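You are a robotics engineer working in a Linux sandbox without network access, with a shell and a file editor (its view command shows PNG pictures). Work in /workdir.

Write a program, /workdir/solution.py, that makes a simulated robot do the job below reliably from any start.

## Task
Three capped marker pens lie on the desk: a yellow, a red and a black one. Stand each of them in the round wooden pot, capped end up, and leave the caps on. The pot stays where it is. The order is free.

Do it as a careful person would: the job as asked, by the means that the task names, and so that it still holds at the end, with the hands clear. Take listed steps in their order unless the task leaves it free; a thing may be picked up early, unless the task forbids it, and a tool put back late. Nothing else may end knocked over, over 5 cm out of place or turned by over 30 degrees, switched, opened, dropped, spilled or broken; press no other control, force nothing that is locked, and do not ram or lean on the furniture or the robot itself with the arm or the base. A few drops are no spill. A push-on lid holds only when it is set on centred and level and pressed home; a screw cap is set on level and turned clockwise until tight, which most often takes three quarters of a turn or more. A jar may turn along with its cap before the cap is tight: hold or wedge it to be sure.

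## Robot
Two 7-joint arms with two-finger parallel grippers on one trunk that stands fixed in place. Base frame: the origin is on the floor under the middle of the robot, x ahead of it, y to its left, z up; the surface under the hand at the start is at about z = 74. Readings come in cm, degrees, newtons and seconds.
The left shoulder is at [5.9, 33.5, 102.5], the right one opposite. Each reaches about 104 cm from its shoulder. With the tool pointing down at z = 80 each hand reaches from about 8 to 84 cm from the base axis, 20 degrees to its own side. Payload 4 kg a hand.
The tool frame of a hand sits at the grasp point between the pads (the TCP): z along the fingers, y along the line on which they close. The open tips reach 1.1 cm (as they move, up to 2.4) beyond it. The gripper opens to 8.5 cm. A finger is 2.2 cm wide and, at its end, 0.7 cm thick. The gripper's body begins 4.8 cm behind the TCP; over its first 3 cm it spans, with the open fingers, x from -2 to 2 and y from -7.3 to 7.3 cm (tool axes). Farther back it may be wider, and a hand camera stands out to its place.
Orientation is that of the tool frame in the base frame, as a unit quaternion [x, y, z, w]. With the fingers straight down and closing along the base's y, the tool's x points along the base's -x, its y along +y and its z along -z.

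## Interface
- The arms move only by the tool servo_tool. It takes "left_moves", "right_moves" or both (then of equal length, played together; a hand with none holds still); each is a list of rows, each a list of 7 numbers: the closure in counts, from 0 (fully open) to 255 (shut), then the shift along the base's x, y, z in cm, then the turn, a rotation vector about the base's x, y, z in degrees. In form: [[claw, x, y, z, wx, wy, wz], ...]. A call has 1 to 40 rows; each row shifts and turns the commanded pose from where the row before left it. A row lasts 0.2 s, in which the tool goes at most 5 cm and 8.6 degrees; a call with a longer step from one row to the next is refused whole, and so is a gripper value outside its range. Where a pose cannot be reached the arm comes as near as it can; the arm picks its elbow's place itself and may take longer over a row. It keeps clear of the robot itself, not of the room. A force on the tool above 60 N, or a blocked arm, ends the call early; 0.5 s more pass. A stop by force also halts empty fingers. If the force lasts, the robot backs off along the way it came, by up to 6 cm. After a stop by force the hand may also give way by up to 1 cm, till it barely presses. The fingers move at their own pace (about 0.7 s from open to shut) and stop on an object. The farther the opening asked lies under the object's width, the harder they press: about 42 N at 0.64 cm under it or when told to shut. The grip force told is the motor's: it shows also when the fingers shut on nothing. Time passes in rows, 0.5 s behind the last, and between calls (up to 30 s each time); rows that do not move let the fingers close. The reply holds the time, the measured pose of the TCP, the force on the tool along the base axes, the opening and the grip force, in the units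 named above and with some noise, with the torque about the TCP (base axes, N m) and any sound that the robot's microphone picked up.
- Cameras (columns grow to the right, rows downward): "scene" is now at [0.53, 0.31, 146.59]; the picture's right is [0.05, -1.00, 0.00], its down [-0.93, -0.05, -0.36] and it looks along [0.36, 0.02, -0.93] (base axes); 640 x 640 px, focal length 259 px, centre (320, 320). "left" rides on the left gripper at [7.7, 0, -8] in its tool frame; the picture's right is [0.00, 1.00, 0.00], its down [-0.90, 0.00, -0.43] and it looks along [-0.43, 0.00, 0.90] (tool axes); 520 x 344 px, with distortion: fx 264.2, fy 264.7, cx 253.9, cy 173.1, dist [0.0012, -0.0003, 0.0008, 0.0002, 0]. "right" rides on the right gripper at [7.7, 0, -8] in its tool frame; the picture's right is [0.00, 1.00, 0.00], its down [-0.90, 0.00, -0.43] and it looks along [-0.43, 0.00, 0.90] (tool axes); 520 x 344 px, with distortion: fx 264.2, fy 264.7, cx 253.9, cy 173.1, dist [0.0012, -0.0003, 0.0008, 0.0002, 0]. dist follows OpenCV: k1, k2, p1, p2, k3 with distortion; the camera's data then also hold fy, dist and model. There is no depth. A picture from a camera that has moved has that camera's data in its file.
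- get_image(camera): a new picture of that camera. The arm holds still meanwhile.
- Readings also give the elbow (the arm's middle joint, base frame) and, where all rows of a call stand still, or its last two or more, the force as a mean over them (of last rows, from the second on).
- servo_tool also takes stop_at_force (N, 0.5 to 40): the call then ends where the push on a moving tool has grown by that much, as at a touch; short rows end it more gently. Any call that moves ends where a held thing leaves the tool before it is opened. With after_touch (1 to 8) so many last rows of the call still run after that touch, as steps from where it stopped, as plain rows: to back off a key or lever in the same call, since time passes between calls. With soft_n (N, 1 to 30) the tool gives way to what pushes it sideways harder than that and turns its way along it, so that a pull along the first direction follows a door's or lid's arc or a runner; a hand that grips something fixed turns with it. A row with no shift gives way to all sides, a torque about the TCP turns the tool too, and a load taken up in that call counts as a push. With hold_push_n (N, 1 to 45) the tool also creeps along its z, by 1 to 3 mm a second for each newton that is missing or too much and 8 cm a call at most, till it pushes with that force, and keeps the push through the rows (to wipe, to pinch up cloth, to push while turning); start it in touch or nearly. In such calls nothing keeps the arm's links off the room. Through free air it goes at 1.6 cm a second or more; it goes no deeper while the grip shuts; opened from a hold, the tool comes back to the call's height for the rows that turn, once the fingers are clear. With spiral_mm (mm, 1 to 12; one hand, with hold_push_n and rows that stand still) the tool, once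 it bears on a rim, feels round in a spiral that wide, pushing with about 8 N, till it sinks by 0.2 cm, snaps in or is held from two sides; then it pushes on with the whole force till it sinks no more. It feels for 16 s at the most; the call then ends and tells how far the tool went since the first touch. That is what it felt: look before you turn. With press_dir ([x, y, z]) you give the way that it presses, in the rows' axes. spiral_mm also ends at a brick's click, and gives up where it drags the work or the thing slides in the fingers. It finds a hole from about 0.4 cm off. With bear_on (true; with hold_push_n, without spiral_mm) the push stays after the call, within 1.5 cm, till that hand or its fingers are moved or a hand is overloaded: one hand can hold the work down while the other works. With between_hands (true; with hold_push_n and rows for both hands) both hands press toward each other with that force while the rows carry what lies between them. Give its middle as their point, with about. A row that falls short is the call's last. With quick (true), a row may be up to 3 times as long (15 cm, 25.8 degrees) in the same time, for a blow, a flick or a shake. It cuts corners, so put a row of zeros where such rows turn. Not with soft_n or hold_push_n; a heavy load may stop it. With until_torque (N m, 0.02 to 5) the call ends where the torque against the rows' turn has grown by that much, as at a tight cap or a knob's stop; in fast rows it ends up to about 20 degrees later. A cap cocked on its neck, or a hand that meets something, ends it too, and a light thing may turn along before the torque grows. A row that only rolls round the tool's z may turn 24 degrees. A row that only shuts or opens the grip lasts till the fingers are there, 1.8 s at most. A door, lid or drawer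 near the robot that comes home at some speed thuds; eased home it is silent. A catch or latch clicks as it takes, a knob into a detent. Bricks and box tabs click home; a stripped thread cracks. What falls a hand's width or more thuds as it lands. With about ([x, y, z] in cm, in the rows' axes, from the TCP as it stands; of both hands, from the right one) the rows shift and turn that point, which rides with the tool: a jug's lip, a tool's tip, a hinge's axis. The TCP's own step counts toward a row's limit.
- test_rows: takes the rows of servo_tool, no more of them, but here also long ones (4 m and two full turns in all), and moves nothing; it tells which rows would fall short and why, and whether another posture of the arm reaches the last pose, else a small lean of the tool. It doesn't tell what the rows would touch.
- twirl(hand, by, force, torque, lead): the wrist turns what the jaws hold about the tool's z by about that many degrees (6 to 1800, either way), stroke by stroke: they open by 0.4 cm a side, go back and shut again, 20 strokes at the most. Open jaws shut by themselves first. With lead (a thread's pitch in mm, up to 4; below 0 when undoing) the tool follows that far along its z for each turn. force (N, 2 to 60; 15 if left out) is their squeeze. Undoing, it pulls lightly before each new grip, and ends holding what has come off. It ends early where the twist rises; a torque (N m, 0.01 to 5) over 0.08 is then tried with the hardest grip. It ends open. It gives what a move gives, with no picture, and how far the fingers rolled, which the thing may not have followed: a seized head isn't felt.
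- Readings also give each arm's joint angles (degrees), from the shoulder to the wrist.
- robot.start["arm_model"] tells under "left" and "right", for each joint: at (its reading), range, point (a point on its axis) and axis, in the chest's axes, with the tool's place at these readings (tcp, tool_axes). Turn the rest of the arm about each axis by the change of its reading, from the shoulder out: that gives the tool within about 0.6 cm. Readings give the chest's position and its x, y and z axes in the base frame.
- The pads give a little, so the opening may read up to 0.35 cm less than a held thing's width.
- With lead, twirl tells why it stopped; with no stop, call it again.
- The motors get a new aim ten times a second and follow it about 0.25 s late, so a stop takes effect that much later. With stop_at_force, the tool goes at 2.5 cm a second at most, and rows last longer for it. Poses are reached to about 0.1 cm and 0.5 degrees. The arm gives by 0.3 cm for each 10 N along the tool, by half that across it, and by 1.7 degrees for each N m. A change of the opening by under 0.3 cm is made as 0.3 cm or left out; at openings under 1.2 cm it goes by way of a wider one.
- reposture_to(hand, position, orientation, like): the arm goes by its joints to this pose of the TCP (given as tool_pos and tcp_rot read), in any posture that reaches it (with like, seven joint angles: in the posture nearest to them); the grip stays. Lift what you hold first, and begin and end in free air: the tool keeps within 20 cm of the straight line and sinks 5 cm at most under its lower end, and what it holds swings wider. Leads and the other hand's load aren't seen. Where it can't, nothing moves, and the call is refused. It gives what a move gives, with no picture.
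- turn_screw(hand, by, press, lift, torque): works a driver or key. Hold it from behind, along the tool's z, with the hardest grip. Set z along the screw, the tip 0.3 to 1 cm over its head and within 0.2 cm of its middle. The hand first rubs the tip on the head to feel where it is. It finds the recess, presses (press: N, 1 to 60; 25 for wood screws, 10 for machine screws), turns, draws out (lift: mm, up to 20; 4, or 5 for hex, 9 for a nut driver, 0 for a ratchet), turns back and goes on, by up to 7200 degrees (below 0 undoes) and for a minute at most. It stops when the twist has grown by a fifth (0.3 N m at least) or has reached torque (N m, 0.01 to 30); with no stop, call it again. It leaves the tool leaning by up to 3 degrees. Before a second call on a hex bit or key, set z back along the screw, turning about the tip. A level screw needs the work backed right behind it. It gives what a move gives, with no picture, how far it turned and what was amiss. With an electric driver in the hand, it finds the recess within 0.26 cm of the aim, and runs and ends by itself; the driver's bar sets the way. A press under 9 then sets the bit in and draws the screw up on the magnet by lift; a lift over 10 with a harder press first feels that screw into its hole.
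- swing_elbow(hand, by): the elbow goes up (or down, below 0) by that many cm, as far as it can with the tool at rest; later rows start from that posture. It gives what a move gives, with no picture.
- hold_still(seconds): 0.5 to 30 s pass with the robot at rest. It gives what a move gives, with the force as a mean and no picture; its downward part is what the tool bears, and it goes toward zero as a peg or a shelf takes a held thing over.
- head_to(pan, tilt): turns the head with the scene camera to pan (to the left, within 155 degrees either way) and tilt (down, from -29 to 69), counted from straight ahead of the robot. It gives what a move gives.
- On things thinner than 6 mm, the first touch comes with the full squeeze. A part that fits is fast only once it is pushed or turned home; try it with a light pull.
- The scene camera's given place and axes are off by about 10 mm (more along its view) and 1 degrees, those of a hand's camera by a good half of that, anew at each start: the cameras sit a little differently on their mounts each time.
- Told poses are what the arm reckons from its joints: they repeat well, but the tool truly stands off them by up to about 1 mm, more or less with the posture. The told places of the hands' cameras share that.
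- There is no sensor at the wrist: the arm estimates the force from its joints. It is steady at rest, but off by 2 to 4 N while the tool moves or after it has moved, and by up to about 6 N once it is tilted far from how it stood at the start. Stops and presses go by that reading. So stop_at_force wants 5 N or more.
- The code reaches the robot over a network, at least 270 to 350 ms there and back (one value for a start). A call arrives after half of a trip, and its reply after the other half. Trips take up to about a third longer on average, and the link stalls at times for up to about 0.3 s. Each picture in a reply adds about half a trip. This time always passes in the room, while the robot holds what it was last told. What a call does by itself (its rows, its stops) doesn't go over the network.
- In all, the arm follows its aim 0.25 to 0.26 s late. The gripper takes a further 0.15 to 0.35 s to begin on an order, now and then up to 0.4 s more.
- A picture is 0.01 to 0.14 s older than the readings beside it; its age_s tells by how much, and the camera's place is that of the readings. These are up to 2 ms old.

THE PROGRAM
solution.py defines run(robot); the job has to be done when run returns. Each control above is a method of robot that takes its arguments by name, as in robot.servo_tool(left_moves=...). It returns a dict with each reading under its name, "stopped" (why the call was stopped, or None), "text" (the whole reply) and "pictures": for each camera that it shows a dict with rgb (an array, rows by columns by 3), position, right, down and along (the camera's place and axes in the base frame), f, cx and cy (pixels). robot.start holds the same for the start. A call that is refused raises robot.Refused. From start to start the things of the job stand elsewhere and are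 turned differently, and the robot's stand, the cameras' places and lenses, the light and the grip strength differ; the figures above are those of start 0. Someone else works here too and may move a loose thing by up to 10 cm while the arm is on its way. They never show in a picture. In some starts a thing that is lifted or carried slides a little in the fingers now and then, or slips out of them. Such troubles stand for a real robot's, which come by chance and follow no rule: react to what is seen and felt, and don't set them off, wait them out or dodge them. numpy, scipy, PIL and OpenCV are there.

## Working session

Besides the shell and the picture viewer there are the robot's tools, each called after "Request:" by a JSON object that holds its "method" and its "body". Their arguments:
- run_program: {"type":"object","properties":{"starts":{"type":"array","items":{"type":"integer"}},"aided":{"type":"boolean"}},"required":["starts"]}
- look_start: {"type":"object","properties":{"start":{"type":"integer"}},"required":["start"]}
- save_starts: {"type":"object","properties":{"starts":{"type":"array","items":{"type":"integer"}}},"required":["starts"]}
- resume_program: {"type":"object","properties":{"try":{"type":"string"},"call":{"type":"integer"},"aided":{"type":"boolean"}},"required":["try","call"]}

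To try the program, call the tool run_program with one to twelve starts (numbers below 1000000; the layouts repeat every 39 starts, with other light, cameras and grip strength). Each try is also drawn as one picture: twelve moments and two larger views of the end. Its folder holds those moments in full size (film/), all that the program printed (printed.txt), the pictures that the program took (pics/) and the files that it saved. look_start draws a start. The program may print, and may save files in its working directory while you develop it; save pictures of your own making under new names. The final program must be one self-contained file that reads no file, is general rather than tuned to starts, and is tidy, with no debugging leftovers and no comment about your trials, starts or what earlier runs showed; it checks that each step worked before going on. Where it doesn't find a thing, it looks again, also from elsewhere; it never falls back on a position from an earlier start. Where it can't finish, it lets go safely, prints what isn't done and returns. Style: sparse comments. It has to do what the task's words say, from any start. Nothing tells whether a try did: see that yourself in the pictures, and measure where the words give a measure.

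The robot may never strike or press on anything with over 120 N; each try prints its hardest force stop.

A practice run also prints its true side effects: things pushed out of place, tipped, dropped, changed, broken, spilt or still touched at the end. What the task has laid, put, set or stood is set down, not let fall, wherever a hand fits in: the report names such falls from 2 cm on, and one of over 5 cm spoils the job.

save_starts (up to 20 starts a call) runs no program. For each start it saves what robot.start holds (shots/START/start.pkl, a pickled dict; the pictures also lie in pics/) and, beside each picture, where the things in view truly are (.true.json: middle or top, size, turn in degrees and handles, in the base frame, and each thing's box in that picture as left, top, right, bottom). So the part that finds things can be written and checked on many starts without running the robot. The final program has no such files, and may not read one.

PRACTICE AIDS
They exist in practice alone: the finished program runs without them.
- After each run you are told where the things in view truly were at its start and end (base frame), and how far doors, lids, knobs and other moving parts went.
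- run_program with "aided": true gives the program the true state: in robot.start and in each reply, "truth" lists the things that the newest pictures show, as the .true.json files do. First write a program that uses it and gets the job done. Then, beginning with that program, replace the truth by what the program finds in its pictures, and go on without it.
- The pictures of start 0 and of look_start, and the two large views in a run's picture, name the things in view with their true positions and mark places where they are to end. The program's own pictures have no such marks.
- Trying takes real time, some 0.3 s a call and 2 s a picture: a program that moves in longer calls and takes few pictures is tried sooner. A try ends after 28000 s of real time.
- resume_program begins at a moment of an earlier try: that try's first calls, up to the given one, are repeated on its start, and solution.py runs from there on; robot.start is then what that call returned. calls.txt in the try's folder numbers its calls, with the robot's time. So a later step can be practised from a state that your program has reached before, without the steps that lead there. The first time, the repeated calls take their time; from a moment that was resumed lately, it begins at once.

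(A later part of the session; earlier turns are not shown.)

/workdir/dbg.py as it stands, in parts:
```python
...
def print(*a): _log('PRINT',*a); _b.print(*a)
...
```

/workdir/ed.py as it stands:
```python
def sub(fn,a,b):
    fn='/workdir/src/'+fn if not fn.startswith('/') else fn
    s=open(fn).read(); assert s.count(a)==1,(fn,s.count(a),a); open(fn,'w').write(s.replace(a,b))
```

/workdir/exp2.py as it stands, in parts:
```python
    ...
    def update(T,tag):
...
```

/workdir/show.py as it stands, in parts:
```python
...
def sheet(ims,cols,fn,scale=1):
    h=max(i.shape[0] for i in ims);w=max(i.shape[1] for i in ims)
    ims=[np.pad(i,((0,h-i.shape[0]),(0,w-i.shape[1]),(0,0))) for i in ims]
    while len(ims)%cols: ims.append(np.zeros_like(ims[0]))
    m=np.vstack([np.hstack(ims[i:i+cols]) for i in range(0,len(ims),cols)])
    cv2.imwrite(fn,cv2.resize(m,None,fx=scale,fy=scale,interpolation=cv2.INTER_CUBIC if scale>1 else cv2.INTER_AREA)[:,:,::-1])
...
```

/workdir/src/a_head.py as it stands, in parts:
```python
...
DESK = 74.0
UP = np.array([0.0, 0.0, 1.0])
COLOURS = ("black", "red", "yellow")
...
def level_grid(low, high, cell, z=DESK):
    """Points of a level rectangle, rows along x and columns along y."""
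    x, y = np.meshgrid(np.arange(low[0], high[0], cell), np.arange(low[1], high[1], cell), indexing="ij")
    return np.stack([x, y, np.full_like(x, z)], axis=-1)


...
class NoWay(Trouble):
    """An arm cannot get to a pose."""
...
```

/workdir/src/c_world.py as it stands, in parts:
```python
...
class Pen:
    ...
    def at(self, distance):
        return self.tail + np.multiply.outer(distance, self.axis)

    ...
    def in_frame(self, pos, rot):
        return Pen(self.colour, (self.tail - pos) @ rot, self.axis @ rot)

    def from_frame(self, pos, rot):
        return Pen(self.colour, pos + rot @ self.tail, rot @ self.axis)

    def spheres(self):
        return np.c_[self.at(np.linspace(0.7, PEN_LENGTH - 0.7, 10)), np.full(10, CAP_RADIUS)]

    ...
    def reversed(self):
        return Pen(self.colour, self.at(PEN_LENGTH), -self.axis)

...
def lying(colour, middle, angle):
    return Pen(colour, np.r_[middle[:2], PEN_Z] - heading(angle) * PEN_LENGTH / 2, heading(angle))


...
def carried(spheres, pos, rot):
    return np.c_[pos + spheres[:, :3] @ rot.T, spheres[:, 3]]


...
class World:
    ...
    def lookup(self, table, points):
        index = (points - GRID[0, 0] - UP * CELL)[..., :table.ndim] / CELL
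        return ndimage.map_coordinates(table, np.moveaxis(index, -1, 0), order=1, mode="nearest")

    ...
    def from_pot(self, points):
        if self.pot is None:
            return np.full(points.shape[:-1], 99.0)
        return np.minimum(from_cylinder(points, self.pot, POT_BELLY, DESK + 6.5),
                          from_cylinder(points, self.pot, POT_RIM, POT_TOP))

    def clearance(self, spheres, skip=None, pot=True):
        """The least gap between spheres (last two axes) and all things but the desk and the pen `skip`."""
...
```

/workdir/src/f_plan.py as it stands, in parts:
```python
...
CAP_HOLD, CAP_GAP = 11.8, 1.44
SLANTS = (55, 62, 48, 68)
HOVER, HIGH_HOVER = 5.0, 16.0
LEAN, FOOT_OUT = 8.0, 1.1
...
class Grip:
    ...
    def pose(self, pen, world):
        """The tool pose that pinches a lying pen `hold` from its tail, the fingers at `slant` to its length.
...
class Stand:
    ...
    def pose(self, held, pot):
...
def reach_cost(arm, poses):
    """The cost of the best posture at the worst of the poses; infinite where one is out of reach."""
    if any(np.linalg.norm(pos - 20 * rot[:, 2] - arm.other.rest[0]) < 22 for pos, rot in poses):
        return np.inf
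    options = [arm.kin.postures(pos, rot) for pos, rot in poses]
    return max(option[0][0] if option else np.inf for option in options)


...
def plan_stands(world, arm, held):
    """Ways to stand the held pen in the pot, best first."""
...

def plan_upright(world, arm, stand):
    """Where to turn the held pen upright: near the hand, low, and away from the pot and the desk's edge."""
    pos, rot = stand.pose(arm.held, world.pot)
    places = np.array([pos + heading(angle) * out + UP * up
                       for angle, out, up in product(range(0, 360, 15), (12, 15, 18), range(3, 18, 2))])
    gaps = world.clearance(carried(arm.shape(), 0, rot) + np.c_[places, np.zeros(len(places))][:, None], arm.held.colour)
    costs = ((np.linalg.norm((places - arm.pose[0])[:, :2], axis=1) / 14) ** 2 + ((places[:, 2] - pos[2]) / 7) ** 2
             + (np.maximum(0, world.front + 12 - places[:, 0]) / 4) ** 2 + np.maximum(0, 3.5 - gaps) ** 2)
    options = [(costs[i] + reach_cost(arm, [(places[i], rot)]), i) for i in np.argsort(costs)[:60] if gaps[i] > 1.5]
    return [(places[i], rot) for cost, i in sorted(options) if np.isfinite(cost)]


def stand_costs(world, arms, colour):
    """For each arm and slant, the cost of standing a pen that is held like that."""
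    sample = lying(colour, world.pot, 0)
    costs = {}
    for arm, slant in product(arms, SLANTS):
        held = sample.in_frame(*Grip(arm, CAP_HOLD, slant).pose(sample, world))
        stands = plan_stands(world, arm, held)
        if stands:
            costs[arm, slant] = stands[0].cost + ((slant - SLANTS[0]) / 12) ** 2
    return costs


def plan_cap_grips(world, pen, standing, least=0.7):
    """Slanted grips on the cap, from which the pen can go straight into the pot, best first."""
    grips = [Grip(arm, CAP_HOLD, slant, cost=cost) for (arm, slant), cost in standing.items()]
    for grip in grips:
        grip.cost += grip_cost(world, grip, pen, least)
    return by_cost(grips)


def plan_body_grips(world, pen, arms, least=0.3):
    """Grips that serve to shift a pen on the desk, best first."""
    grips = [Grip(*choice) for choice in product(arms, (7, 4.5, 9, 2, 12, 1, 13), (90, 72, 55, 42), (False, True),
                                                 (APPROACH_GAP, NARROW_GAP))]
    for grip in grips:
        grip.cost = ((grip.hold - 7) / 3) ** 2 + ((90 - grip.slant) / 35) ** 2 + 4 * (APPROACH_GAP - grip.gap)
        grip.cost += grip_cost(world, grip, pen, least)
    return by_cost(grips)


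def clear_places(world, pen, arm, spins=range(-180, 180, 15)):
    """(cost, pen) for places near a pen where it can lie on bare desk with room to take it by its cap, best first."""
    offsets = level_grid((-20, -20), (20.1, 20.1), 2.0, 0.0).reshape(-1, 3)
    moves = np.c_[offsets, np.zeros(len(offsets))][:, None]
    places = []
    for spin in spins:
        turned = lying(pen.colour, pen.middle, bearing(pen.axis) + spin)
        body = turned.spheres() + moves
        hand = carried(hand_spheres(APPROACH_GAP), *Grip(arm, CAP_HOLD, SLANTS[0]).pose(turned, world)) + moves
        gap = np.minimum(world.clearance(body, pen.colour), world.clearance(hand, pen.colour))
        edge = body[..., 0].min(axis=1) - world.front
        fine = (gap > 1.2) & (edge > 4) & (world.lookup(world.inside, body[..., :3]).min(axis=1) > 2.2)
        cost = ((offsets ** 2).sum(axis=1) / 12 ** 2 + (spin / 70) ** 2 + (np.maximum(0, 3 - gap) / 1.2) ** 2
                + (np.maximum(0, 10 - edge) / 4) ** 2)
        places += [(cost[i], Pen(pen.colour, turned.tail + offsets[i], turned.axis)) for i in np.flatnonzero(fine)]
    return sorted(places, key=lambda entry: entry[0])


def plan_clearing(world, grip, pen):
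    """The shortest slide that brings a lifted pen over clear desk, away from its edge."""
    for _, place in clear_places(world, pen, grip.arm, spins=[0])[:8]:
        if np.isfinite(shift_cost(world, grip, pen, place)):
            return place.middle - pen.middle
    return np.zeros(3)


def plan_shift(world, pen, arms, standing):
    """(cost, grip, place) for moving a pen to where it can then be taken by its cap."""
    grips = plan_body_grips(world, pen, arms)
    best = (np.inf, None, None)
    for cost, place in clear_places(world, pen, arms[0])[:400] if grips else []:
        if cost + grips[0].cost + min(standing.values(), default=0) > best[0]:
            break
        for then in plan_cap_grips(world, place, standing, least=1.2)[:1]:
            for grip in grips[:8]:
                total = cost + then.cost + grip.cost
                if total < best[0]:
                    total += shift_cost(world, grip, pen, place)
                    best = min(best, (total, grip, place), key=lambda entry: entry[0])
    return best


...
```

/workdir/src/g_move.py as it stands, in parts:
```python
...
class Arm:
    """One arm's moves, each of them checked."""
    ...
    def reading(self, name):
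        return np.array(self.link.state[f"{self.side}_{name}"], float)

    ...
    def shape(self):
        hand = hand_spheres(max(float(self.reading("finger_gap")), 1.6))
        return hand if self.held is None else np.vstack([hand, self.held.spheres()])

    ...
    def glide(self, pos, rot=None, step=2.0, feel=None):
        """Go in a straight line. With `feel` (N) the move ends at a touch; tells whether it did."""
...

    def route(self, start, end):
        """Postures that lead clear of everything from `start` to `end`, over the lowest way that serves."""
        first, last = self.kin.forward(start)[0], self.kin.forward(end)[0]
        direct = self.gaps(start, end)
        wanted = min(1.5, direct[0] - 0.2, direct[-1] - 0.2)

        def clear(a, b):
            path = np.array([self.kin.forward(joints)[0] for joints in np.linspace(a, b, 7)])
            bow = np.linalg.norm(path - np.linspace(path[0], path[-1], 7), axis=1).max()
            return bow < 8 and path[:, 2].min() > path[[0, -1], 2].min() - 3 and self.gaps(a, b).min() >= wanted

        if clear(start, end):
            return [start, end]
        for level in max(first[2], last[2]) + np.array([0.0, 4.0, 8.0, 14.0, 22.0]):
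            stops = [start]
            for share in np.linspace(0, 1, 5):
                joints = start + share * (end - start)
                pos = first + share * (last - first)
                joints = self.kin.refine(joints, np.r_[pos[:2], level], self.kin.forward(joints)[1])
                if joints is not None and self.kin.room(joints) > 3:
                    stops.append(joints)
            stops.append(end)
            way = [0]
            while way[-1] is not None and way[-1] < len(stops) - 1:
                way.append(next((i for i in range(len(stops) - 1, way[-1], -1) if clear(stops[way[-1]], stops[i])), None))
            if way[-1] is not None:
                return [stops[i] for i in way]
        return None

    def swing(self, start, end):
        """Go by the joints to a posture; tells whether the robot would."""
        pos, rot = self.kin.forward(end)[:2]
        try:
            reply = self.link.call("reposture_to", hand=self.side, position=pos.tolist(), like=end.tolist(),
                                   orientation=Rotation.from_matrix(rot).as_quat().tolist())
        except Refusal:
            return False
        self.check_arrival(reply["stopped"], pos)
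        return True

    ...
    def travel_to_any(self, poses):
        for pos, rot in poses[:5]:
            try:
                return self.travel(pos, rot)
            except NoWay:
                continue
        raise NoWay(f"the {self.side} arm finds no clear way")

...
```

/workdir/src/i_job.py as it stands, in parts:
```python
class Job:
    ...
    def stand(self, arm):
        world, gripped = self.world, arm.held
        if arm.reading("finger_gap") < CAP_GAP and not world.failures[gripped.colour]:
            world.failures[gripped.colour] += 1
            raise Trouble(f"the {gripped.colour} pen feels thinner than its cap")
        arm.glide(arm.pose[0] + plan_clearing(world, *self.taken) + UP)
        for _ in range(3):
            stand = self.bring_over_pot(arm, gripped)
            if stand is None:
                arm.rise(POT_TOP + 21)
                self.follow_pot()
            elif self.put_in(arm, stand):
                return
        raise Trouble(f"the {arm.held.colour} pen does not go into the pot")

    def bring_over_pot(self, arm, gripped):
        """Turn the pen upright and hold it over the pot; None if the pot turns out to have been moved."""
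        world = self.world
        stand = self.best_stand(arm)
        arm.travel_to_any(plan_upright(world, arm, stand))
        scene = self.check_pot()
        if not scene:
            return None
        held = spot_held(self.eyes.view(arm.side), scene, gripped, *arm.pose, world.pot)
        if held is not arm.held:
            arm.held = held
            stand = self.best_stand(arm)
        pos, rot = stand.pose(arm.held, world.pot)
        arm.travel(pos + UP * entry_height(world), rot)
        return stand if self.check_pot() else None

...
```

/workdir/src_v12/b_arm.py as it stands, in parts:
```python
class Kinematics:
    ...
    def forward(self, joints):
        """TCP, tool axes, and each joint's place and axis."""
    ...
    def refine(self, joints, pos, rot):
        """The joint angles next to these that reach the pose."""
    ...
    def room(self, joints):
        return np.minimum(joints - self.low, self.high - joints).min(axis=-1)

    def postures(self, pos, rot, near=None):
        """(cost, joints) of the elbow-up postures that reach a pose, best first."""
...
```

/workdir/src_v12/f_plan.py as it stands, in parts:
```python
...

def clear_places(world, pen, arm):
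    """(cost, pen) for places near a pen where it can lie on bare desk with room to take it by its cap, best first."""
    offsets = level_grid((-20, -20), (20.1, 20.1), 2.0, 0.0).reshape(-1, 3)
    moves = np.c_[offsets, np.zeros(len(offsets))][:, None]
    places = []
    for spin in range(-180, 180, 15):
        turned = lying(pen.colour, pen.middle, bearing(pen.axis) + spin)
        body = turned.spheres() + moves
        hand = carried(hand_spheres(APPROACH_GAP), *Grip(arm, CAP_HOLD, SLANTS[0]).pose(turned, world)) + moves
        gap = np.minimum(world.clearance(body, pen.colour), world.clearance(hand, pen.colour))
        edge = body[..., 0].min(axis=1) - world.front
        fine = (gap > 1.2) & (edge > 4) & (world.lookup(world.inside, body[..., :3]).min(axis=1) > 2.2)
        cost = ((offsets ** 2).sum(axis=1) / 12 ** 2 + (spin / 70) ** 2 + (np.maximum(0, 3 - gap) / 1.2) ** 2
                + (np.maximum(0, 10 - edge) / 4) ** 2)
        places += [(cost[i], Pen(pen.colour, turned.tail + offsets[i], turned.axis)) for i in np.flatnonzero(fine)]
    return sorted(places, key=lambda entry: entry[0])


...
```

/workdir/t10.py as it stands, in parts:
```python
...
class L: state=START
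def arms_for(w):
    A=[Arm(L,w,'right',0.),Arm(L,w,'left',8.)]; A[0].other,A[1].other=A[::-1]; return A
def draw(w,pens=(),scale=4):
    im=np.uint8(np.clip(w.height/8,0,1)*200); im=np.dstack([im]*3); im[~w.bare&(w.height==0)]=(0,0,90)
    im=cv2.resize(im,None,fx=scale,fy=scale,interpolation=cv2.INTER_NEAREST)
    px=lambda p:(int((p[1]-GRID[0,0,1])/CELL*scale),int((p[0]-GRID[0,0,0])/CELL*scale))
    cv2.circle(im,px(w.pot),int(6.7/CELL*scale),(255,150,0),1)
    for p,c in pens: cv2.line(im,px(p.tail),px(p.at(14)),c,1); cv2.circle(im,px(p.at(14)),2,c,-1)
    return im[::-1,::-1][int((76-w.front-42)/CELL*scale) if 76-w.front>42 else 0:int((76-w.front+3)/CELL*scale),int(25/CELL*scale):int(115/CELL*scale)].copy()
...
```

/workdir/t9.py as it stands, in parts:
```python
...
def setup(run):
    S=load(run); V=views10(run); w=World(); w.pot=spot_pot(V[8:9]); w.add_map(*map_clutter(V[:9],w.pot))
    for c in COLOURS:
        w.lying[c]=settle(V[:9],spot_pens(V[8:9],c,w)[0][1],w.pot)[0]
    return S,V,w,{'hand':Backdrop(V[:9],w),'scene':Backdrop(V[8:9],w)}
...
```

```bash
cd /workdir; python3 - <<'EOF'
from ed import sub
sub('f_plan.py','def plan_body_grips(world, pen, arms, least=0.3):','def plan_body_grips(world, pen, arms, least=-0.3):')
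sub('g_move.py','''    def route(self, start, end):''','''    def passes(self, start, end, wanted=LEEWAY):
        """Whether the tool goes fairly straight from one posture to another, and clear of everything."""
        path = np.array([self.kin.forward(joints)[0] for joints in np.linspace(start, end, 7)])
        bow = np.linalg.norm(path - np.linspace(path[0], path[-1], 7), axis=1).max()
        return bow < 8 and path[:, 2].min() > path[[0, -1], 2].min() - 3 and self.gaps(start, end).min() >= wanted

    def route(self, start, end):''')
sub('g_move.py','''        wanted = min(1.5, direct[0] - 0.2, direct[-1] - 0.2)

        def clear(a, b):
            path = np.array([self.kin.forward(joints)[0] for joints in np.linspace(a, b, 7)])
            bow = np.linalg.norm(path - np.linspace(path[0], path[-1], 7), axis=1).max()
            return bow < 8 and path[:, 2].min() > path[[0, -1], 2].min() - 3 and self.gaps(a, b).min() >= wanted

        if clear(start, end):''','''        wanted = min(LEEWAY, direct[0] - 0.2, direct[-1] - 0.2)
        if self.passes(start, end, wanted):''')
sub('g_move.py','''                way.append(next((i for i in range(len(stops) - 1, way[-1], -1) if clear(stops[way[-1]], stops[i])), None))
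''','''                onward = range(len(stops) - 1, way[-1], -1)
                way.append(next((i for i in onward if self.passes(stops[way[-1]], stops[i], wanted)), None))
''')
sub('f_plan.py','HOVER, HIGH_HOVER = 5.0, 16.0','HOVER, HIGH_HOVER, LEEWAY = 5.0, 16.0, 1.5')
s=open('src/f_plan.py').read()
a=s.index('def plan_upright'); b=s.index('def stand_costs')
open('old_upright.py','w').write(s[a:b].replace('plan_upright','old_upright'))
s=s[:a]+'''def plan_upright(world, arm, stand):
    """Poses for turning the held pen upright, best first: near, low, and away from the pot and the desk's edge."""
    pos, rot = stand.pose(arm.held, world.pot)
    here, joints = arm.pose[0], arm.reading("joint angles")
    places = np.vstack([level_grid(here - 21, here + 22, 3.0, pos[2] + up).reshape(-1, 3) for up in (1.5, 4, 8, 14)])
    gaps = world.clearance(carried(arm.shape(), 0, rot) + np.pad(places, ((0, 0), (0, 1)))[:, None], arm.held.colour)
    costs = ((np.linalg.norm((places - here)[:, :2], axis=1) / 16) ** 2 + (places[:, 2] - pos[2]) / 3
             + (np.linalg.norm((places - pos)[:, :2], axis=1) / 25) ** 2 + np.maximum(0, 3.5 - gaps) ** 2
             + (np.maximum(0, world.front + 15 - places[:, 0]) / 3) ** 2)
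    direct, roundabout = [], []
    for i in np.argsort(costs)[:120]:
        if gaps[i] > LEEWAY and len(direct) < 2 and reach_cost(arm, [(places[i], rot)]) < 4:
            end = arm.kin.postures(places[i], rot, joints)[0][1]
            (direct if arm.passes(joints, end) else roundabout).append((places[i], rot))
    return direct + roundabout


'''+s[b:]
open('src/f_plan.py','w').write(s)
EOF
cat > t12.py <<'EOF'
exec(open('t10.py').read().split("def one")[0]); exec(open('old_upright.py').read())
L.state=dict(START)
def setpose(a,pos,rot,near=None,gap=1.5):
    j=a.kin.refine(a.kin.postures(pos,rot,near)[0][1],pos,rot)
    L.state.update({a.side+'_tool_pos':pos,a.side+'_tcp_rot':Rotation.from_matrix(rot).as_quat(),a.side+'_joint angles':j,a.side+'_finger_gap':gap}); return j
def stats(a,w,pose):
    j=a.reading('joint angles'); e=a.kin.refine(a.kin.postures(*pose,j)[0][1],*pose); way=a.route(j,e)
    if not way: return 'noway'
    P=[a.held.from_frame(*a.kin.forward(q)[:2]) for s,t in zip(way,way[1:]) for q in np.linspace(s,t,15)]
    T=np.array([p.tail for p in P]); C=np.array([p.at(14) for p in P])
    return f"n{len(way)} tail z {T[:,2].max()-DESK:4.1f} edge {min(T[:,0].min(),C[:,0].min())-w.front:4.1f} foot {T[-1,0]-w.front:4.1f},{T[-1,1]:5.1f} midtail x {T[len(T)//2,0]-C[len(T)//2,0]:4.1f}"
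for run in sys.argv[1:]:
    S,V,w,B=setup(run); A=arms_for(w); a=A[0]; setpose(A[1],*A[1].rest,gap=8.5); print(run,w.pot-[w.front,0,0])
    for c in COLOURS:
        if w.lying[c].axis[1]>0: w.lying[c]=w.lying[c].reversed()
    for c in ('yellow','red','black'):
        pen=w.lying[c]; st=stand_costs(w,A[:1],c); G=plan_cap_grips(w,pen,st)
        if not G or G[0].cost>8:
            pen=plan_shift(w,pen,A[:1],st)[2]; w.lying[c]=pen; G=plan_cap_grips(w,pen,st)
        g=G[0]; del w.lying[c]; pos,rot=g.pose(pen,w); a.held=pen.in_frame(pos,rot)
        t=time.time(); d=plan_clearing(w,g,pen); t1=time.time()-t
        setpose(a,pos+d+UP*2.5,rot); t=time.time(); s=plan_stands(w,a,a.held)[0]; t2=time.time()-t; t=time.time(); new=plan_upright(w,a,s); t=time.time()-t
        print(f' {c[:3]} {d[:2]} {s.toward:.0f} OLD',stats(a,w,old_upright(w,a,s)[0]),'| NEW',stats(a,w,new[0]) if new else None,'%.1f %.1f %.1f'%(t1,t2,t))
        w.potted[c]=a.held.from_frame(*s.pose(a.held,w.pot)); a.held=None
EOF
python3 t12.py 014_start198 014_start168 014_start161 014_start156 014_start158 012_start199 012_start202
```

```text
014_start198 [ 23.8 -21.2  74. ]
 yel [0. 0.] 75 OLD n2 tail z  5.2 edge 11.1 foot 15.1, -4.5 midtail x 12.0 | NEW n2 tail z  4.9 edge 11.0 foot 14.9, -1.4 midtail x 12.0 0.0 0.0 0.0
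 red [0. 0.] 75 OLD n4 tail z 18.0 edge  9.1 foot 10.3,-17.8 midtail x  6.9 | NEW n2 tail z  5.3 edge 10.5 foot 13.0, -5.3 midtail x 12.3 0.0 0.0 0.7
 bla [6. 8.] 90 OLD n4 tail z 14.7 edge  7.3 foot 12.4,-15.8 midtail x  8.9 | NEW n2 tail z  4.8 edge  7.0 foot 13.2,-12.2 midtail x 11.6 0.0 0.0 0.1
014_start168 [19.15  9.9  74.  ]
 yel [0. 0.] 75 OLD n2 tail z  4.3 edge  1.8 foot 10.6, 19.5 midtail x -7.8 | NEW n2 tail z  5.3 edge  3.2 foot 13.9, 21.3 midtail x -7.8 0.0 0.0 0.1
 red [0. 2.] 90 OLD n2 tail z  5.1 edge 10.7 foot 18.2, -8.7 midtail x 12.3 | NEW n3 tail z  6.2 edge 10.5 foot 16.3, -6.1 midtail x  9.2 0.0 0.0 0.0
 bla [2. 0.] 75 OLD n2 tail z  5.0 edge 10.4 foot 19.9, -8.9 midtail x 11.1 | NEW n3 tail z  5.7 edge 10.4 foot 15.8, -4.9 midtail x  7.1 0.0 0.0 0.0
014_start161 [18.05 -0.15 74.  ]
 yel [0. 0.] 75 OLD n2 tail z  5.3 edge  9.3 foot 14.4, 15.4 midtail x 12.1 | NEW n2 tail z  4.8 edge  9.6 foot 16.0, 14.6 midtail x 12.0 0.0 0.0 0.0
 red [-2.  2.] 90 OLD n2 tail z  4.6 edge  6.8 foot 13.2,-15.2 midtail x 12.0 | NEW n3 tail z  9.4 edge  9.7 foot 15.1,-26.2 midtail x 12.1 0.0 0.0 0.1
 bla [6. 8.] 90 OLD n3 tail z 13.6 edge  7.2 foot 10.0,-16.3 midtail x  8.2 | NEW n2 tail z  5.3 edge  8.9 foot 13.4,-25.2 midtail x 11.3 0.0 0.0 0.7
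014_start156 [12.55 -1.   74.  ]
 yel [0. 0.] 90 OLD n3 tail z 14.1 edge 13.6 foot 17.2, 17.5 midtail x 10.5 | NEW n2 tail z  5.5 edge 12.2 foot 13.8, 12.0 midtail x 10.5 0.0 0.0 0.1
 red [10.  4.] 105 OLD n2 tail z  4.6 edge 19.8 foot 24.5,-14.5 midtail x 11.4 | NEW n3 tail z  5.6 edge 20.9 foot 25.8,-14.8 midtail x  8.6 0.0 0.0 0.2
 bla [2. 0.] 105 OLD n3 tail z 14.8 edge  9.5 foot 17.5,-15.8 midtail x -9.9 | NEW n2 tail z  5.3 edge  9.5 foot 16.1,-26.3 midtail x  6.6 0.0 0.0 0.5
014_start158 [ 23.9 -18.9  74. ]
 yel [0. 0.] 75 OLD n2 tail z  5.4 edge 11.6 foot 15.2, -2.3 midtail x 12.0 | NEW n2 tail z  4.9 edge 11.5 foot 15.4, -1.2 midtail x 12.0 0.0 0.0 0.0
 red [-2.  2.] 75 OLD n4 tail z 18.2 edge  9.0 foot 14.3,-27.3 midtail x 11.5 | NEW n3 tail z 13.0 edge 10.1 foot 16.3, -8.3 midtail x  8.8 0.0 0.1 0.2
 bla [6. 8.] 75 OLD n4 tail z 21.5 edge  7.4 foot 10.4,-23.2 midtail x 10.0 | NEW n3 tail z 10.8 edge  8.4 foot 11.4, -6.2 midtail x 11.8 0.0 0.0 1.1
012_start199 [23.1 -7.7 74. ]
 yel [0. 0.] 75 OLD n2 tail z  5.3 edge 10.3 foot 14.4,  9.0 midtail x 12.0 | NEW n2 tail z  4.8 edge 10.2 foot 14.5,  8.7 midtail x 12.0 0.0 0.0 0.0
 red [-2.  2.] 90 OLD n4 tail z 18.5 edge  7.9 foot 13.7,-16.7 midtail x 11.2 | NEW n3 tail z 12.5 edge  9.2 foot 14.6,  5.9 midtail x 12.3 0.0 0.0 0.9
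 bla [0. 0.] 90 OLD n4 tail z 17.9 edge  6.6 foot  9.6,-12.1 midtail x  6.8 | NEW n3 tail z 22.3 edge  6.6 foot 14.4,-17.1 midtail x 10.1 0.0 0.0 1.4
012_start202 [16.3 -0.5 74. ]
 yel [2. 2.] 75 OLD n6 tail z 19.0 edge  8.0 foot 11.9, 18.0 midtail x 12.0 | NEW n3 tail z  5.4 edge  3.2 foot  8.8, 17.5 midtail x -8.1 0.0 0.0 0.2
 red [-2.  2.] 90 OLD noway | NEW n4 tail z 12.9 edge  9.3 foot 17.8,-11.0 midtail x 11.1 0.0 0.1 1.7
 bla [6. 8.] 90 OLD n3 tail z 14.6 edge  7.3 foot  9.7,-14.0 midtail x -0.0 | NEW n3 tail z 13.2 edge  8.4 foot 13.1,-13.3 midtail x -0.0 0.0 0.0 1.8
```

```bash
cd /workdir; python3 - <<'EOF'
from ed import sub
s=open('src/g_move.py').read()
a=s.index('    def route'); b=s.index('    def swing')
s=s[:a]+'''    def route(self, start, end):
        """Postures that lead clear of everything from `start` to `end`, over the lowest way that serves."""
        direct = self.gaps(start, end)
        wanted = min(LEEWAY, direct[0] - 0.2, direct[-1] - 0.2)
        if self.passes(start, end, wanted):
            return [start, end]
        postures = np.linspace(start, end, 7)
        poses = [self.kin.forward(joints)[:2] for joints in postures]
        line = np.linspace(poses[0][0], poses[-1][0], 7)
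        hanging = np.array([0.0 if self.held is None else max(0.0, -rot[2] @ self.held.tail) for _, rot in poses])
        for level in (line[:, 2] - hanging)[[0, -1]].max() + np.array([0.0, 2.0, 4.0, 8.0, 14.0, 22.0]):
            raised = [self.kin.refine(joints, np.r_[pos[:2], level + drop], rot)
                      for joints, pos, drop, (_, rot) in zip(postures, line, hanging, poses)]
            stops = [start, *(joints for joints in raised if joints is not None and self.kin.room(joints) > 3), end]
            way = [0]
            while way[-1] is not None and way[-1] < len(stops) - 1:
                onward = range(len(stops) - 1, way[-1], -1)
                way.append(next((i for i in onward if self.passes(stops[way[-1]], stops[i], wanted)), None))
            if way[-1] is not None:
                return [stops[i] for i in way]
        return None

'''+s[b:]
open('src/g_move.py','w').write(s)
sub('f_plan.py','''            end = arm.kin.postures(places[i], rot, joints)[0][1]
            (direct if arm.passes(joints, end) else roundabout).append((places[i], rot))''','''            end = arm.kin.refine(arm.kin.postures(places[i], rot, joints)[0][1], places[i], rot)
            (direct if end is not None and arm.passes(joints, end) else roundabout).append((places[i], rot))''')
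EOF
python3 t12.py 014_start198 014_start168 014_start161 014_start156 014_start158 012_start199 012_start202
```

```text
014_start198 [ 23.8 -21.2  74. ]
 yel [0. 0.] 75 OLD n2 tail z  5.2 edge 11.1 foot 15.1, -4.5 midtail x 12.0 | NEW n2 tail z  4.9 edge 11.0 foot 14.9, -1.4 midtail x 12.0 0.0 0.0 0.0
 red [0. 0.] 75 OLD n5 tail z 13.1 edge  9.2 foot 10.3,-17.8 midtail x  9.4 | NEW n2 tail z  5.3 edge 10.5 foot 13.0, -5.3 midtail x 12.3 0.0 0.1 0.7
 bla [6. 8.] 90 OLD n3 tail z 12.3 edge  7.8 foot 12.4,-15.8 midtail x 10.4 | NEW n2 tail z  4.8 edge  7.0 foot 13.2,-12.2 midtail x 11.6 0.0 0.0 0.1
014_start168 [19.15  9.9  74.  ]
 yel [0. 0.] 75 OLD n2 tail z  4.3 edge  1.8 foot 10.6, 19.5 midtail x -7.8 | NEW n2 tail z  5.3 edge  3.2 foot 13.9, 21.3 midtail x -7.8 0.0 0.1 0.2
 red [0. 2.] 90 OLD n2 tail z  5.1 edge 10.7 foot 18.2, -8.7 midtail x 12.3 | NEW n2 tail z  4.8 edge 11.8 foot 22.3, -9.1 midtail x 12.4 0.0 0.0 0.1
 bla [2. 0.] 75 OLD n2 tail z  5.0 edge 10.4 foot 19.9, -8.9 midtail x 11.1 | NEW n2 tail z  5.2 edge 10.4 foot 15.8, -1.9 midtail x 10.9 0.0 0.0 0.3
014_start161 [18.05 -0.15 74.  ]
 yel [0. 0.] 75 OLD n2 tail z  5.3 edge  9.3 foot 14.4, 15.4 midtail x 12.1 | NEW n2 tail z  4.8 edge  9.6 foot 16.0, 14.6 midtail x 12.0 0.0 0.0 0.0
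 red [-2.  2.] 90 OLD n2 tail z  4.6 edge  6.8 foot 13.2,-15.2 midtail x 12.0 | NEW n2 tail z  5.3 edge 10.0 foot 18.1,-23.2 midtail x 12.2 0.0 0.1 0.4
 bla [6. 8.] 90 OLD n3 tail z  5.2 edge  7.5 foot 10.0,-16.3 midtail x 11.1 | NEW n2 tail z  5.3 edge  8.9 foot 13.4,-22.2 midtail x 11.3 0.0 0.0 0.5
014_start156 [12.55 -1.   74.  ]
 yel [0. 0.] 90 OLD n3 tail z 12.3 edge 13.6 foot 17.2, 17.5 midtail x 10.5 | NEW n2 tail z  5.5 edge 12.2 foot 13.8, 12.0 midtail x 10.5 0.0 0.1 0.1
 red [10.  4.] 105 OLD n2 tail z  4.6 edge 19.8 foot 24.5,-14.5 midtail x 11.4 | NEW n2 tail z  5.3 edge 16.7 foot 19.8,-11.8 midtail x 11.3 0.0 0.0 0.2
 bla [2. 0.] 105 OLD n3 tail z 12.7 edge  9.5 foot 17.5,-15.8 midtail x -9.9 | NEW n2 tail z  5.3 edge  9.5 foot 13.1,-23.3 midtail x  6.5 0.0 0.0 0.5
014_start158 [ 23.9 -18.9  74. ]
 yel [0. 0.] 75 OLD n2 tail z  5.4 edge 11.6 foot 15.2, -2.3 midtail x 12.0 | NEW n2 tail z  4.9 edge 11.5 foot 15.4, -1.2 midtail x 12.0 0.0 0.0 0.0
 red [-2.  2.] 75 OLD n4 tail z 13.1 edge  9.2 foot 14.3,-27.3 midtail x 12.4 | NEW n2 tail z  6.0 edge  9.7 foot 16.3, -5.3 midtail x 12.4 0.0 0.0 0.2
 bla [6. 8.] 75 OLD n4 tail z 18.3 edge  7.7 foot 10.4,-23.2 midtail x  9.1 | NEW n2 tail z  5.3 edge  8.2 foot 11.4, -3.2 midtail x 11.8 0.0 0.0 1.5
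012_start199 [23.1 -7.7 74. ]
 yel [0. 0.] 75 OLD n2 tail z  5.3 edge 10.3 foot 14.4,  9.0 midtail x 12.0 | NEW n2 tail z  4.8 edge 10.2 foot 14.5,  8.7 midtail x 12.0 0.0 0.0 0.0
 red [-2.  2.] 90 OLD n4 tail z 12.9 edge  8.5 foot 13.7,-16.7 midtail x 11.7 | NEW n2 tail z  4.7 edge  5.7 foot 11.6,  2.9 midtail x 12.1 0.0 0.0 1.4
 bla [0. 0.] 90 OLD n4 tail z 18.3 edge  6.6 foot  9.6,-12.1 midtail x  6.8 | NEW n2 tail z  9.3 edge  6.6 foot 11.4,  3.9 midtail x 10.5 0.0 0.0 1.4
012_start202 [16.3 -0.5 74. ]
 yel [2. 2.] 75 OLD n6 tail z 13.5 edge  7.5 foot 11.9, 18.0 midtail x 11.2 | NEW n6 tail z 12.5 edge  9.2 foot 14.8, 11.5 midtail x 12.3 0.0 0.0 0.2
 red [-2.  2.] 90 OLD n3 tail z  8.8 edge  8.3 foot 15.3,-19.1 midtail x  0.3 | NEW n4 tail z 12.4 edge  9.2 foot 17.8,-11.0 midtail x 12.2 0.0 0.0 1.5
 bla [6. 8.] 90 OLD n3 tail z 12.5 edge  7.3 foot  9.7,-14.0 midtail x -0.0 | NEW n4 tail z 12.4 edge  8.6 foot 13.1,-13.3 midtail x 10.2 0.0 0.0 1.7
```

```bash
cd /workdir; cat > t13.py <<'EOF'
exec(open('t12.py').read().split("for run in")[0])
_p=Arm.passes; R=[]
def passes(self,start,end,wanted=LEEWAY):
    path = np.array([self.kin.forward(joints)[0] for joints in np.linspace(start, end, 7)])
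    bow = np.linalg.norm(path - np.linspace(path[0], path[-1], 7), axis=1).max(); g=self.gaps(start,end)
    R.append((round(bow,1),round(g.min(),1),round(np.argmin(g)/len(g),2),path[-1].round(),(end-start).round()))
    return _p(self,start,end,wanted)
Arm.passes=passes
S,V,w,B=setup('012_start202'); A=arms_for(w); a=A[0]; setpose(A[1],*A[1].rest,gap=8.5); print(w.pot,w.front)
for c in COLOURS:
    if w.lying[c].axis[1]>0: w.lying[c]=w.lying[c].reversed()
for c in ('yellow','red'):
    pen=w.lying[c]; st=stand_costs(w,A[:1],c); G=plan_cap_grips(w,pen,st); g=G[0]; del w.lying[c]; pos,rot=g.pose(pen,w); a.held=pen.in_frame(pos,rot)
    d=plan_clearing(w,g,pen); j=setpose(a,pos+d+UP*2.5,rot); s=plan_stands(w,a,a.held)[0]; R.clear(); plan_upright(w,a,s); print(c,pos+d,j,len(R))
    for r in R[::max(1,len(R)//7)]: print('  ',*r)
    w.potted[c]=a.held.from_frame(*s.pose(a.held,w.pot)); a.held=None
sheet([draw(w)],1,'v/a.png',1)
EOF
python3 t13.py
```

```text
[44.8 -0.5 74. ] 28.5Traceback (most recent call last):
  File "/workdir/t13.py", line 13, in <module>
    pen=w.lying[c]; st=stand_costs(w,A[:1],c); G=plan_cap_grips(w,pen,st); g=G[0]; del w.lying[c]; pos,rot=g.pose(pen,w); a.held=pen.in_frame(pos,rot)
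                                                                             ~^^^
IndexError: list index out of range
```

View /workdir/v/a.png

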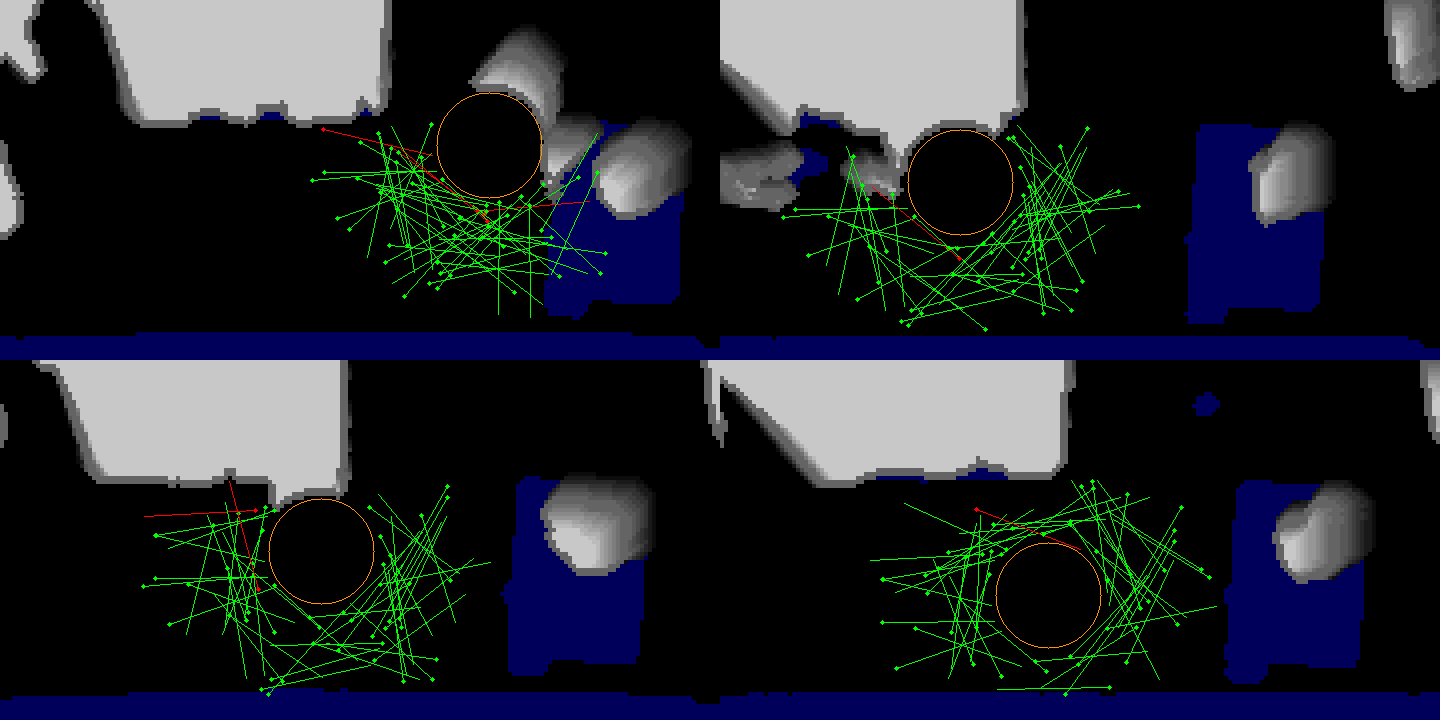

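```bash
cd /workdir; sed -i "s/for c in ('yellow','red'):/for c in ('red',):/" t13.py; python3 t13.py
```

```text
[44.8 -0.5 74. ] 28.5
red [ 38.79 -19.85  76.74] [ -2.32  35.11   0.43 129.67 -62.85  32.12 150.45] 119
   1.2 -0.0 0.14 [ 45. -14.  89.] [ -19.    0.  -17.   -1.  -18.   12. -174.]
   1.1 -0.0 0.13 [ 45. -14.  92.] [ -21.   -4.  -19.   -2.  -14.   13. -180.]
   1.8 0.8 0.09 [ 51. -26.  89.] [ -22.    4.   -0.  -18.   -1.   31. -183.]
   1.3 1.1 0.08 [ 45. -26.  92.] [ -25.   -3.   -0.   -8.    1.   32. -180.]
   1.9 0.4 0.09 [ 54. -23.  92.] [ -16.    2.   -0.  -22.   -2.   31. -190.]
   2.3 0.6 0.09 [ 54. -26.  92.] [ -20.    3.   -0.  -24.    1.   34. -190.]
   1.0 1.4 0.09 [ 39. -23.  89.] [ -26.   -3.    0.    5.   -5.   26. -166.]
```

```bash
cd /workdir; python3 - <<'EOF'
from ed import sub
sub('f_plan.py','''        cost = ((offsets ** 2).sum(axis=1) / 12 ** 2 + (spin / 70) ** 2 + (np.maximum(0, 3 - gap) / 1.2) ** 2
                + (np.maximum(0, 10 - edge) / 4) ** 2)
''','''        swing = world.from_pot(turned.at(CAP_HOLD) + offsets)
        cost = ((offsets ** 2).sum(axis=1) / 12 ** 2 + (spin / 70) ** 2 + (np.maximum(0, 3 - gap) / 1.2) ** 2
                + (np.maximum(0, 10 - edge) / 4) ** 2 + np.minimum((np.maximum(0, 17 - swing) / 4) ** 2, 1.5))
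''')
sub('/workdir/t12.py',"OLD',stats(a,w,old_upright(w,a,s)[0]),'| NEW'","'")
EOF
python3 t12.py 014_start198 014_start168 014_start161 014_start156 014_start158 012_start199 012_start202 012_start196 012_start201 012_start205
```

```text
014_start198 [ 23.8 -21.2  74. ]
 yel [0. 0.] 75  n2 tail z  4.9 edge 11.0 foot 14.9, -1.4 midtail x 12.0 0.0 0.0 0.0
 red [0. 0.] 75  n2 tail z  5.3 edge 10.5 foot 13.0, -5.3 midtail x 12.3 0.0 0.0 0.8
 bla [6. 8.] 90  n2 tail z  4.8 edge  7.0 foot 13.2,-12.2 midtail x 11.6 0.0 0.0 0.1
014_start168 [19.15  9.9  74.  ]
 yel [2. 4.] 75  n2 tail z  5.3 edge  7.3 foot 12.8, 25.1 midtail x -10.0 0.0 0.0 0.1
 red [0. 2.] 90  n2 tail z  4.8 edge 11.8 foot 22.3, -9.1 midtail x 12.4 0.0 0.0 0.1
 bla [2. 0.] 75  n2 tail z  5.2 edge 10.4 foot 15.8, -1.9 midtail x 10.9 0.0 0.0 0.3
014_start161 [18.05 -0.15 74.  ]
 yel [0. 2.] 75  n2 tail z  4.8 edge  9.6 foot 16.0, 15.6 midtail x 12.0 0.0 0.0 0.0
 red [-2.  2.] 90  n2 tail z  5.3 edge 10.0 foot 18.1,-23.2 midtail x 12.2 0.0 0.0 0.3
 bla [6. 8.] 90  n2 tail z  5.3 edge  8.9 foot 13.4,-22.2 midtail x 11.3 0.0 0.0 0.6
014_start156 [12.55 -1.   74.  ]
 yel [0. 2.] 90  n2 tail z  4.6 edge 11.3 foot 13.8, 19.0 midtail x 10.3 0.0 0.0 0.1
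 red [0. 0.] 105  n2 tail z  5.8 edge 12.1 foot 21.8,-18.8 midtail x 11.9 0.0 0.0 0.3
 bla [0. 0.] 105  n2 tail z  5.3 edge  7.5 foot 14.1,-19.3 midtail x  6.6 0.0 0.0 0.3
014_start158 [ 23.9 -18.9  74. ]
 yel [0. 0.] 75  n2 tail z  4.9 edge 11.5 foot 15.4, -1.2 midtail x 12.0 0.0 0.0 0.0
 red [-2.  2.] 75  n2 tail z  6.0 edge  9.7 foot 16.3, -5.3 midtail x 12.4 0.0 0.0 0.2
 bla [6. 8.] 75  n2 tail z  5.3 edge  8.2 foot 11.4, -3.2 midtail x 11.8 0.0 0.0 1.5
012_start199 [23.1 -7.7 74. ]
 yel [0. 0.] 75  n2 tail z  4.8 edge 10.2 foot 14.5,  8.7 midtail x 12.0 0.0 0.0 0.0
 red [-2.  2.] 90  n2 tail z  4.7 edge  5.7 foot 11.6,  2.9 midtail x 12.1 0.0 0.0 1.3
 bla [0. 0.] 90  n2 tail z  9.3 edge  6.6 foot 11.4,  3.9 midtail x 10.5 0.0 0.1 1.5
012_start202 [16.3 -0.5 74. ]
 yel [0. 0.] 75  n2 tail z  9.3 edge  9.8 foot 13.1, 10.1 midtail x 11.3 0.0 0.0 0.6
 red [-2.  2.] 90  n4 tail z 12.4 edge  9.2 foot 17.8,-11.0 midtail x 12.2 0.0 0.0 1.3
 bla [6. 8.] 90  n4 tail z 12.4 edge  8.6 foot 13.1,-13.3 midtail x 10.2 0.0 0.0 1.5
012_start196 [10.8 -1.4 74. ]
 yel [0. 2.] 90  n2 tail z  5.4 edge 11.6 foot 14.9, 16.1 midtail x 10.5 0.0 0.0 0.0
 red [0. 0.] 105  n2 tail z  5.1 edge 11.6 foot 15.9,-12.9 midtail x 10.9 0.0 0.0 1.3
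 bla [0. 0.] 105  n2 tail z  3.9 edge  2.5 foot 12.2,-18.8 midtail x  9.4 0.0 0.0 1.5
012_start201 [11.35 -1.2  74.  ]
 yel [0. 2.] 90  n2 tail z  4.6 edge 11.4 foot 14.9, 19.1 midtail x 10.4 0.0 0.0 0.1
 red [0. 0.] 105  n2 tail z  5.1 edge 12.2 foot 18.9,-12.7 midtail x 11.7 0.0 0.0 1.3
 bla [2. 8.] 105  n4 tail z 12.8 edge  4.5 foot 11.3,-13.7 midtail x  9.4 0.0 0.0 1.6
012_start205 [16.3 -6.7 74. ]
 yel [0. 2.] 90  n2 tail z  9.3 edge  9.4 foot 15.5, 13.7 midtail x 11.3 0.0 0.0 0.4
 red [-4.  2.] 90  n4 tail z 13.0 edge  7.9 foot 15.6,-19.3 midtail x 11.7 0.0 0.0 1.5
 bla [4. 8.] 90  n4 tail z 12.3 edge  6.4 foot 13.9,-18.3 midtail x 10.2 0.0 0.1 1.7
```

```bash
cd /workdir; python3 - <<'EOF'
from ed import sub
s=open('src/f_plan.py').read()
a=s.index('def plan_upright'); b=s.index('def stand_costs')
s=s[:a]+'''def plan_turn(world, arm, stand):
    """A place to slide the held pen to, and poses, best first, to turn it upright to from there.

    Both are chosen so that the pen stays low, over bare desk and away from its edge.
    """
    pos, rot = stand.pose(arm.held, world.pot)
    (here, axes), joints = arm.pose, arm.reading("joint angles")
    upright = arm.kin.postures(pos, rot, joints)[0][1]
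    shapes = np.array([carried(arm.shape(), 0, arm.kin.forward(posture)[1])
                       for posture in np.linspace(joints, upright, 13)])

    def gaps(shape, starts, ends):
        way = np.pad(np.linspace(starts, ends, len(shapes), axis=-2), [(0, 0)] * ends.ndim + [(0, 1)])
        return world.clearance(shape + way[..., None, :], arm.held.colour)

    starts = here + np.array(list(product(range(-6, 13, 3), range(-12, 13, 3), (1.0, 3.0))))
    sliding = gaps(shapes[0], here, starts)
    starts = starts[sliding.min(axis=1) > min(1.0, sliding[0, 0] - 0.3)]
    pens = starts[:, None] + arm.held.spheres()[:, :3] @ axes.T
    start_costs = (((starts - here) ** 2 @ [1, 1, 10]) / 12 ** 2 + (world.lookup(world.inside, pens) < 2).mean(axis=1) * 3
                   + (np.maximum(0, world.front + 10 - pens[..., 0].min(axis=1)) / 4) ** 2)
    drifts = np.array(list(product((0, 5), (-10, -5, 0, 6, 14), (1.5, 5, 13))))
    ends = starts[:, None] * [1, 1, 0] + drifts + UP * pos[2]
    costs = (start_costs[:, None] + (drifts ** 2 @ [1, 1, 0]) / 16 ** 2 + drifts[:, 2] / 3
             + (np.maximum(0, world.front + 15 - ends[..., 0]) / 3) ** 2
             + (np.maximum(0, 2.5 - gaps(shapes, starts[:, None], ends)[..., 1:].min(axis=-1)) / 0.4) ** 2)
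    for i in np.argsort(costs.min(axis=1)):
        options = ends[i, np.argsort(costs[i])]
        if reach_cost(arm, [(starts[i], axes), (options[0], rot)]) < 6:
            return starts[i], [(end, rot) for end in options]
    raise NoWay(f"the {arm.side} hand has no room to turn the pen")


'''+s[b:]
a=s.index('def plan_clearing'); b=s.index('def plan_shift')
s=s[:a]+s[b:]
s=s.replace('def clear_places(world, pen, arm, spins=range(-180, 180, 15)):','def clear_places(world, pen, arm):').replace('for spin in spins:','for spin in range(-180, 180, 15):')
open('src/f_plan.py','w').write(s)
sub('i_job.py','        arm.glide(arm.pose[0] + plan_clearing(world, *self.taken) + UP)\n','')
sub('i_job.py','''        arm.travel_to_any(plan_upright(world, arm, stand))
''','''        start, ends = plan_turn(world, arm, stand)
        arm.glide(start)
        arm.travel_to_any(ends)
''')
s=open('t12.py').read()
a=s.index('        t=time.time(); d=plan_clearing'); b=s.index('        w.potted[c]=')
s=s[:a]+'''        j=setpose(a,pos+UP*1.5,rot); s=plan_stands(w,a,a.held)[0]; t=time.time(); st,new=plan_turn(w,a,s); t=time.time()-t; setpose(a,st,rot,j)
        print(f' {c[:3]} {st-pos} {s.toward:.0f} ',stats(a,w,new[0]),'%.1f'%t)
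'''+s[b:]
open('t12.py','w').write(s)
EOF
python3 t12.py 014_start198 014_start168 014_start161 014_start156 014_start158 012_start199 012_start202 012_start196 012_start201 012_start205
```

```text
014_start198 [ 23.8 -21.2  74. ]
 yel [-3.   0.   2.5] 75  n2 tail z  4.7 edge  8.4 foot 13.9,  4.7 midtail x 12.1 0.5
 red [-3.   6.   2.5] 75  n3 tail z  5.5 edge  7.6 foot 12.0, -8.3 midtail x  4.2 0.3
 bla [ 6.  12.   2.5] 90  n2 tail z  4.8 edge  7.8 foot 15.2,-11.2 midtail x 11.6 0.6
014_start168 [19.15  9.9  74.  ]
 yel [-3.  -6.   2.5] 75  n2 tail z  6.6 edge  1.9 foot  9.8, 16.1 midtail x -10.4 0.3
 red [3.  3.  2.5] 90  n3 tail z  4.6 edge 13.7 foot 21.3,-11.1 midtail x  1.7 0.5
 bla [3.  0.  2.5] 75  n3 tail z  4.9 edge 10.3 foot 13.8,-10.9 midtail x -1.4 0.5
014_start161 [18.05 -0.15 74.  ]
 yel [0.  0.  2.5] 75  n2 tail z  4.9 edge  9.4 foot 15.0, 19.6 midtail x 12.1 0.4
 red [-3.   0.   2.5] 90  n2 tail z  6.3 edge  7.8 foot 16.1,-13.2 midtail x 12.2 0.2
 bla [6.  9.  2.5] 90  n4 tail z  4.8 edge  8.6 foot 12.4,-25.2 midtail x  9.2 0.5
014_start156 [12.55 -1.   74.  ]
 yel [-3.   0.   2.5] 90  n3 tail z  4.4 edge 10.4 foot 13.8, 20.0 midtail x  0.0 0.2
 red [3.  0.  2.5] 105  n2 tail z  4.9 edge 12.5 foot 15.8,-12.8 midtail x 11.5 0.2
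 bla [0.  0.  4.5] 105  n3 tail z  6.6 edge  7.5 foot 19.1,-24.3 midtail x -1.9 0.2
014_start158 [ 23.9 -18.9  74. ]
 yel [0.  0.  2.5] 75  n2 tail z  4.7 edge 11.9 foot 17.4,  4.8 midtail x 12.1 0.5
 red [-3.   9.   4.5] 75  n2 tail z  7.1 edge  8.8 foot 17.3, -2.3 midtail x 12.3 0.2
 bla [ 3.  12.   2.5] 75  n3 tail z  5.0 edge  5.6 foot 10.4, -3.2 midtail x  4.2 0.5
012_start199 [23.1 -7.7 74. ]
 yel [3.  0.  2.5] 75  n2 tail z  5.0 edge 11.9 foot 14.5, 14.7 midtail x 12.0 0.8
 red [-3.   9.   4.5] 90  n2 tail z  6.9 edge  7.2 foot 15.6,  8.9 midtail x 12.2 0.2
 bla [0.  3.  4.5] 90  n2 tail z 14.3 edge  6.6 foot 13.4,  5.9 midtail x 10.6 0.3
012_start202 [16.3 -0.5 74. ]
 yel [-3.  -3.   2.5] 75  n3 tail z  3.9 edge  6.8 foot 15.1, 19.1 midtail x  5.3 0.2
 red [9.  0.  2.5] 90  n3 tail z  4.4 edge 19.6 foot 27.8,-19.0 midtail x  1.7 0.2
 bla [6.  6.  2.5] 90  n3 tail z  4.8 edge  8.6 foot 12.1,-18.3 midtail x  3.9 0.5
012_start196 [10.8 -1.4 74. ]
 yel [-3.   3.   2.5] 90  n3 tail z  4.4 edge  8.6 foot 16.9, 23.1 midtail x  0.0 0.2
 red [6.  3.  4.5] 105  n2 tail z  6.3 edge 15.8 foot 18.9,-15.9 midtail x 10.7 0.2
 bla [6.  3.  4.5] 105  n2 tail z  6.1 edge  8.5 foot 11.2,-21.8 midtail x  9.3 0.4
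012_start201 [11.35 -1.2  74.  ]
 yel [-3.   0.   2.5] 90  n2 tail z  4.5 edge  8.5 foot 11.9, 20.1 midtail x 10.5 0.3
 red [3.  0.  4.5] 105  n2 tail z  5.9 edge 11.5 foot 15.9,-12.7 midtail x 11.3 0.2
 bla [6.  3.  4.5] 105  n3 tail z  7.1 edge  8.5 foot 11.3,-26.7 midtail x  3.7 0.5
012_start205 [16.3 -6.7 74. ]
 yel [0.  0.  4.5] 90  n2 tail z  7.0 edge  9.0 foot 14.5, 14.7 midtail x 11.4 0.3
 red [6.  0.  4.5] 90  n2 tail z  6.4 edge 17.5 foot 24.6,-24.3 midtail x 11.6 0.2
 bla [6.  6.  2.5] 90  n3 tail z  4.1 edge  8.0 foot 11.9,-28.3 midtail x  3.7 0.5
```

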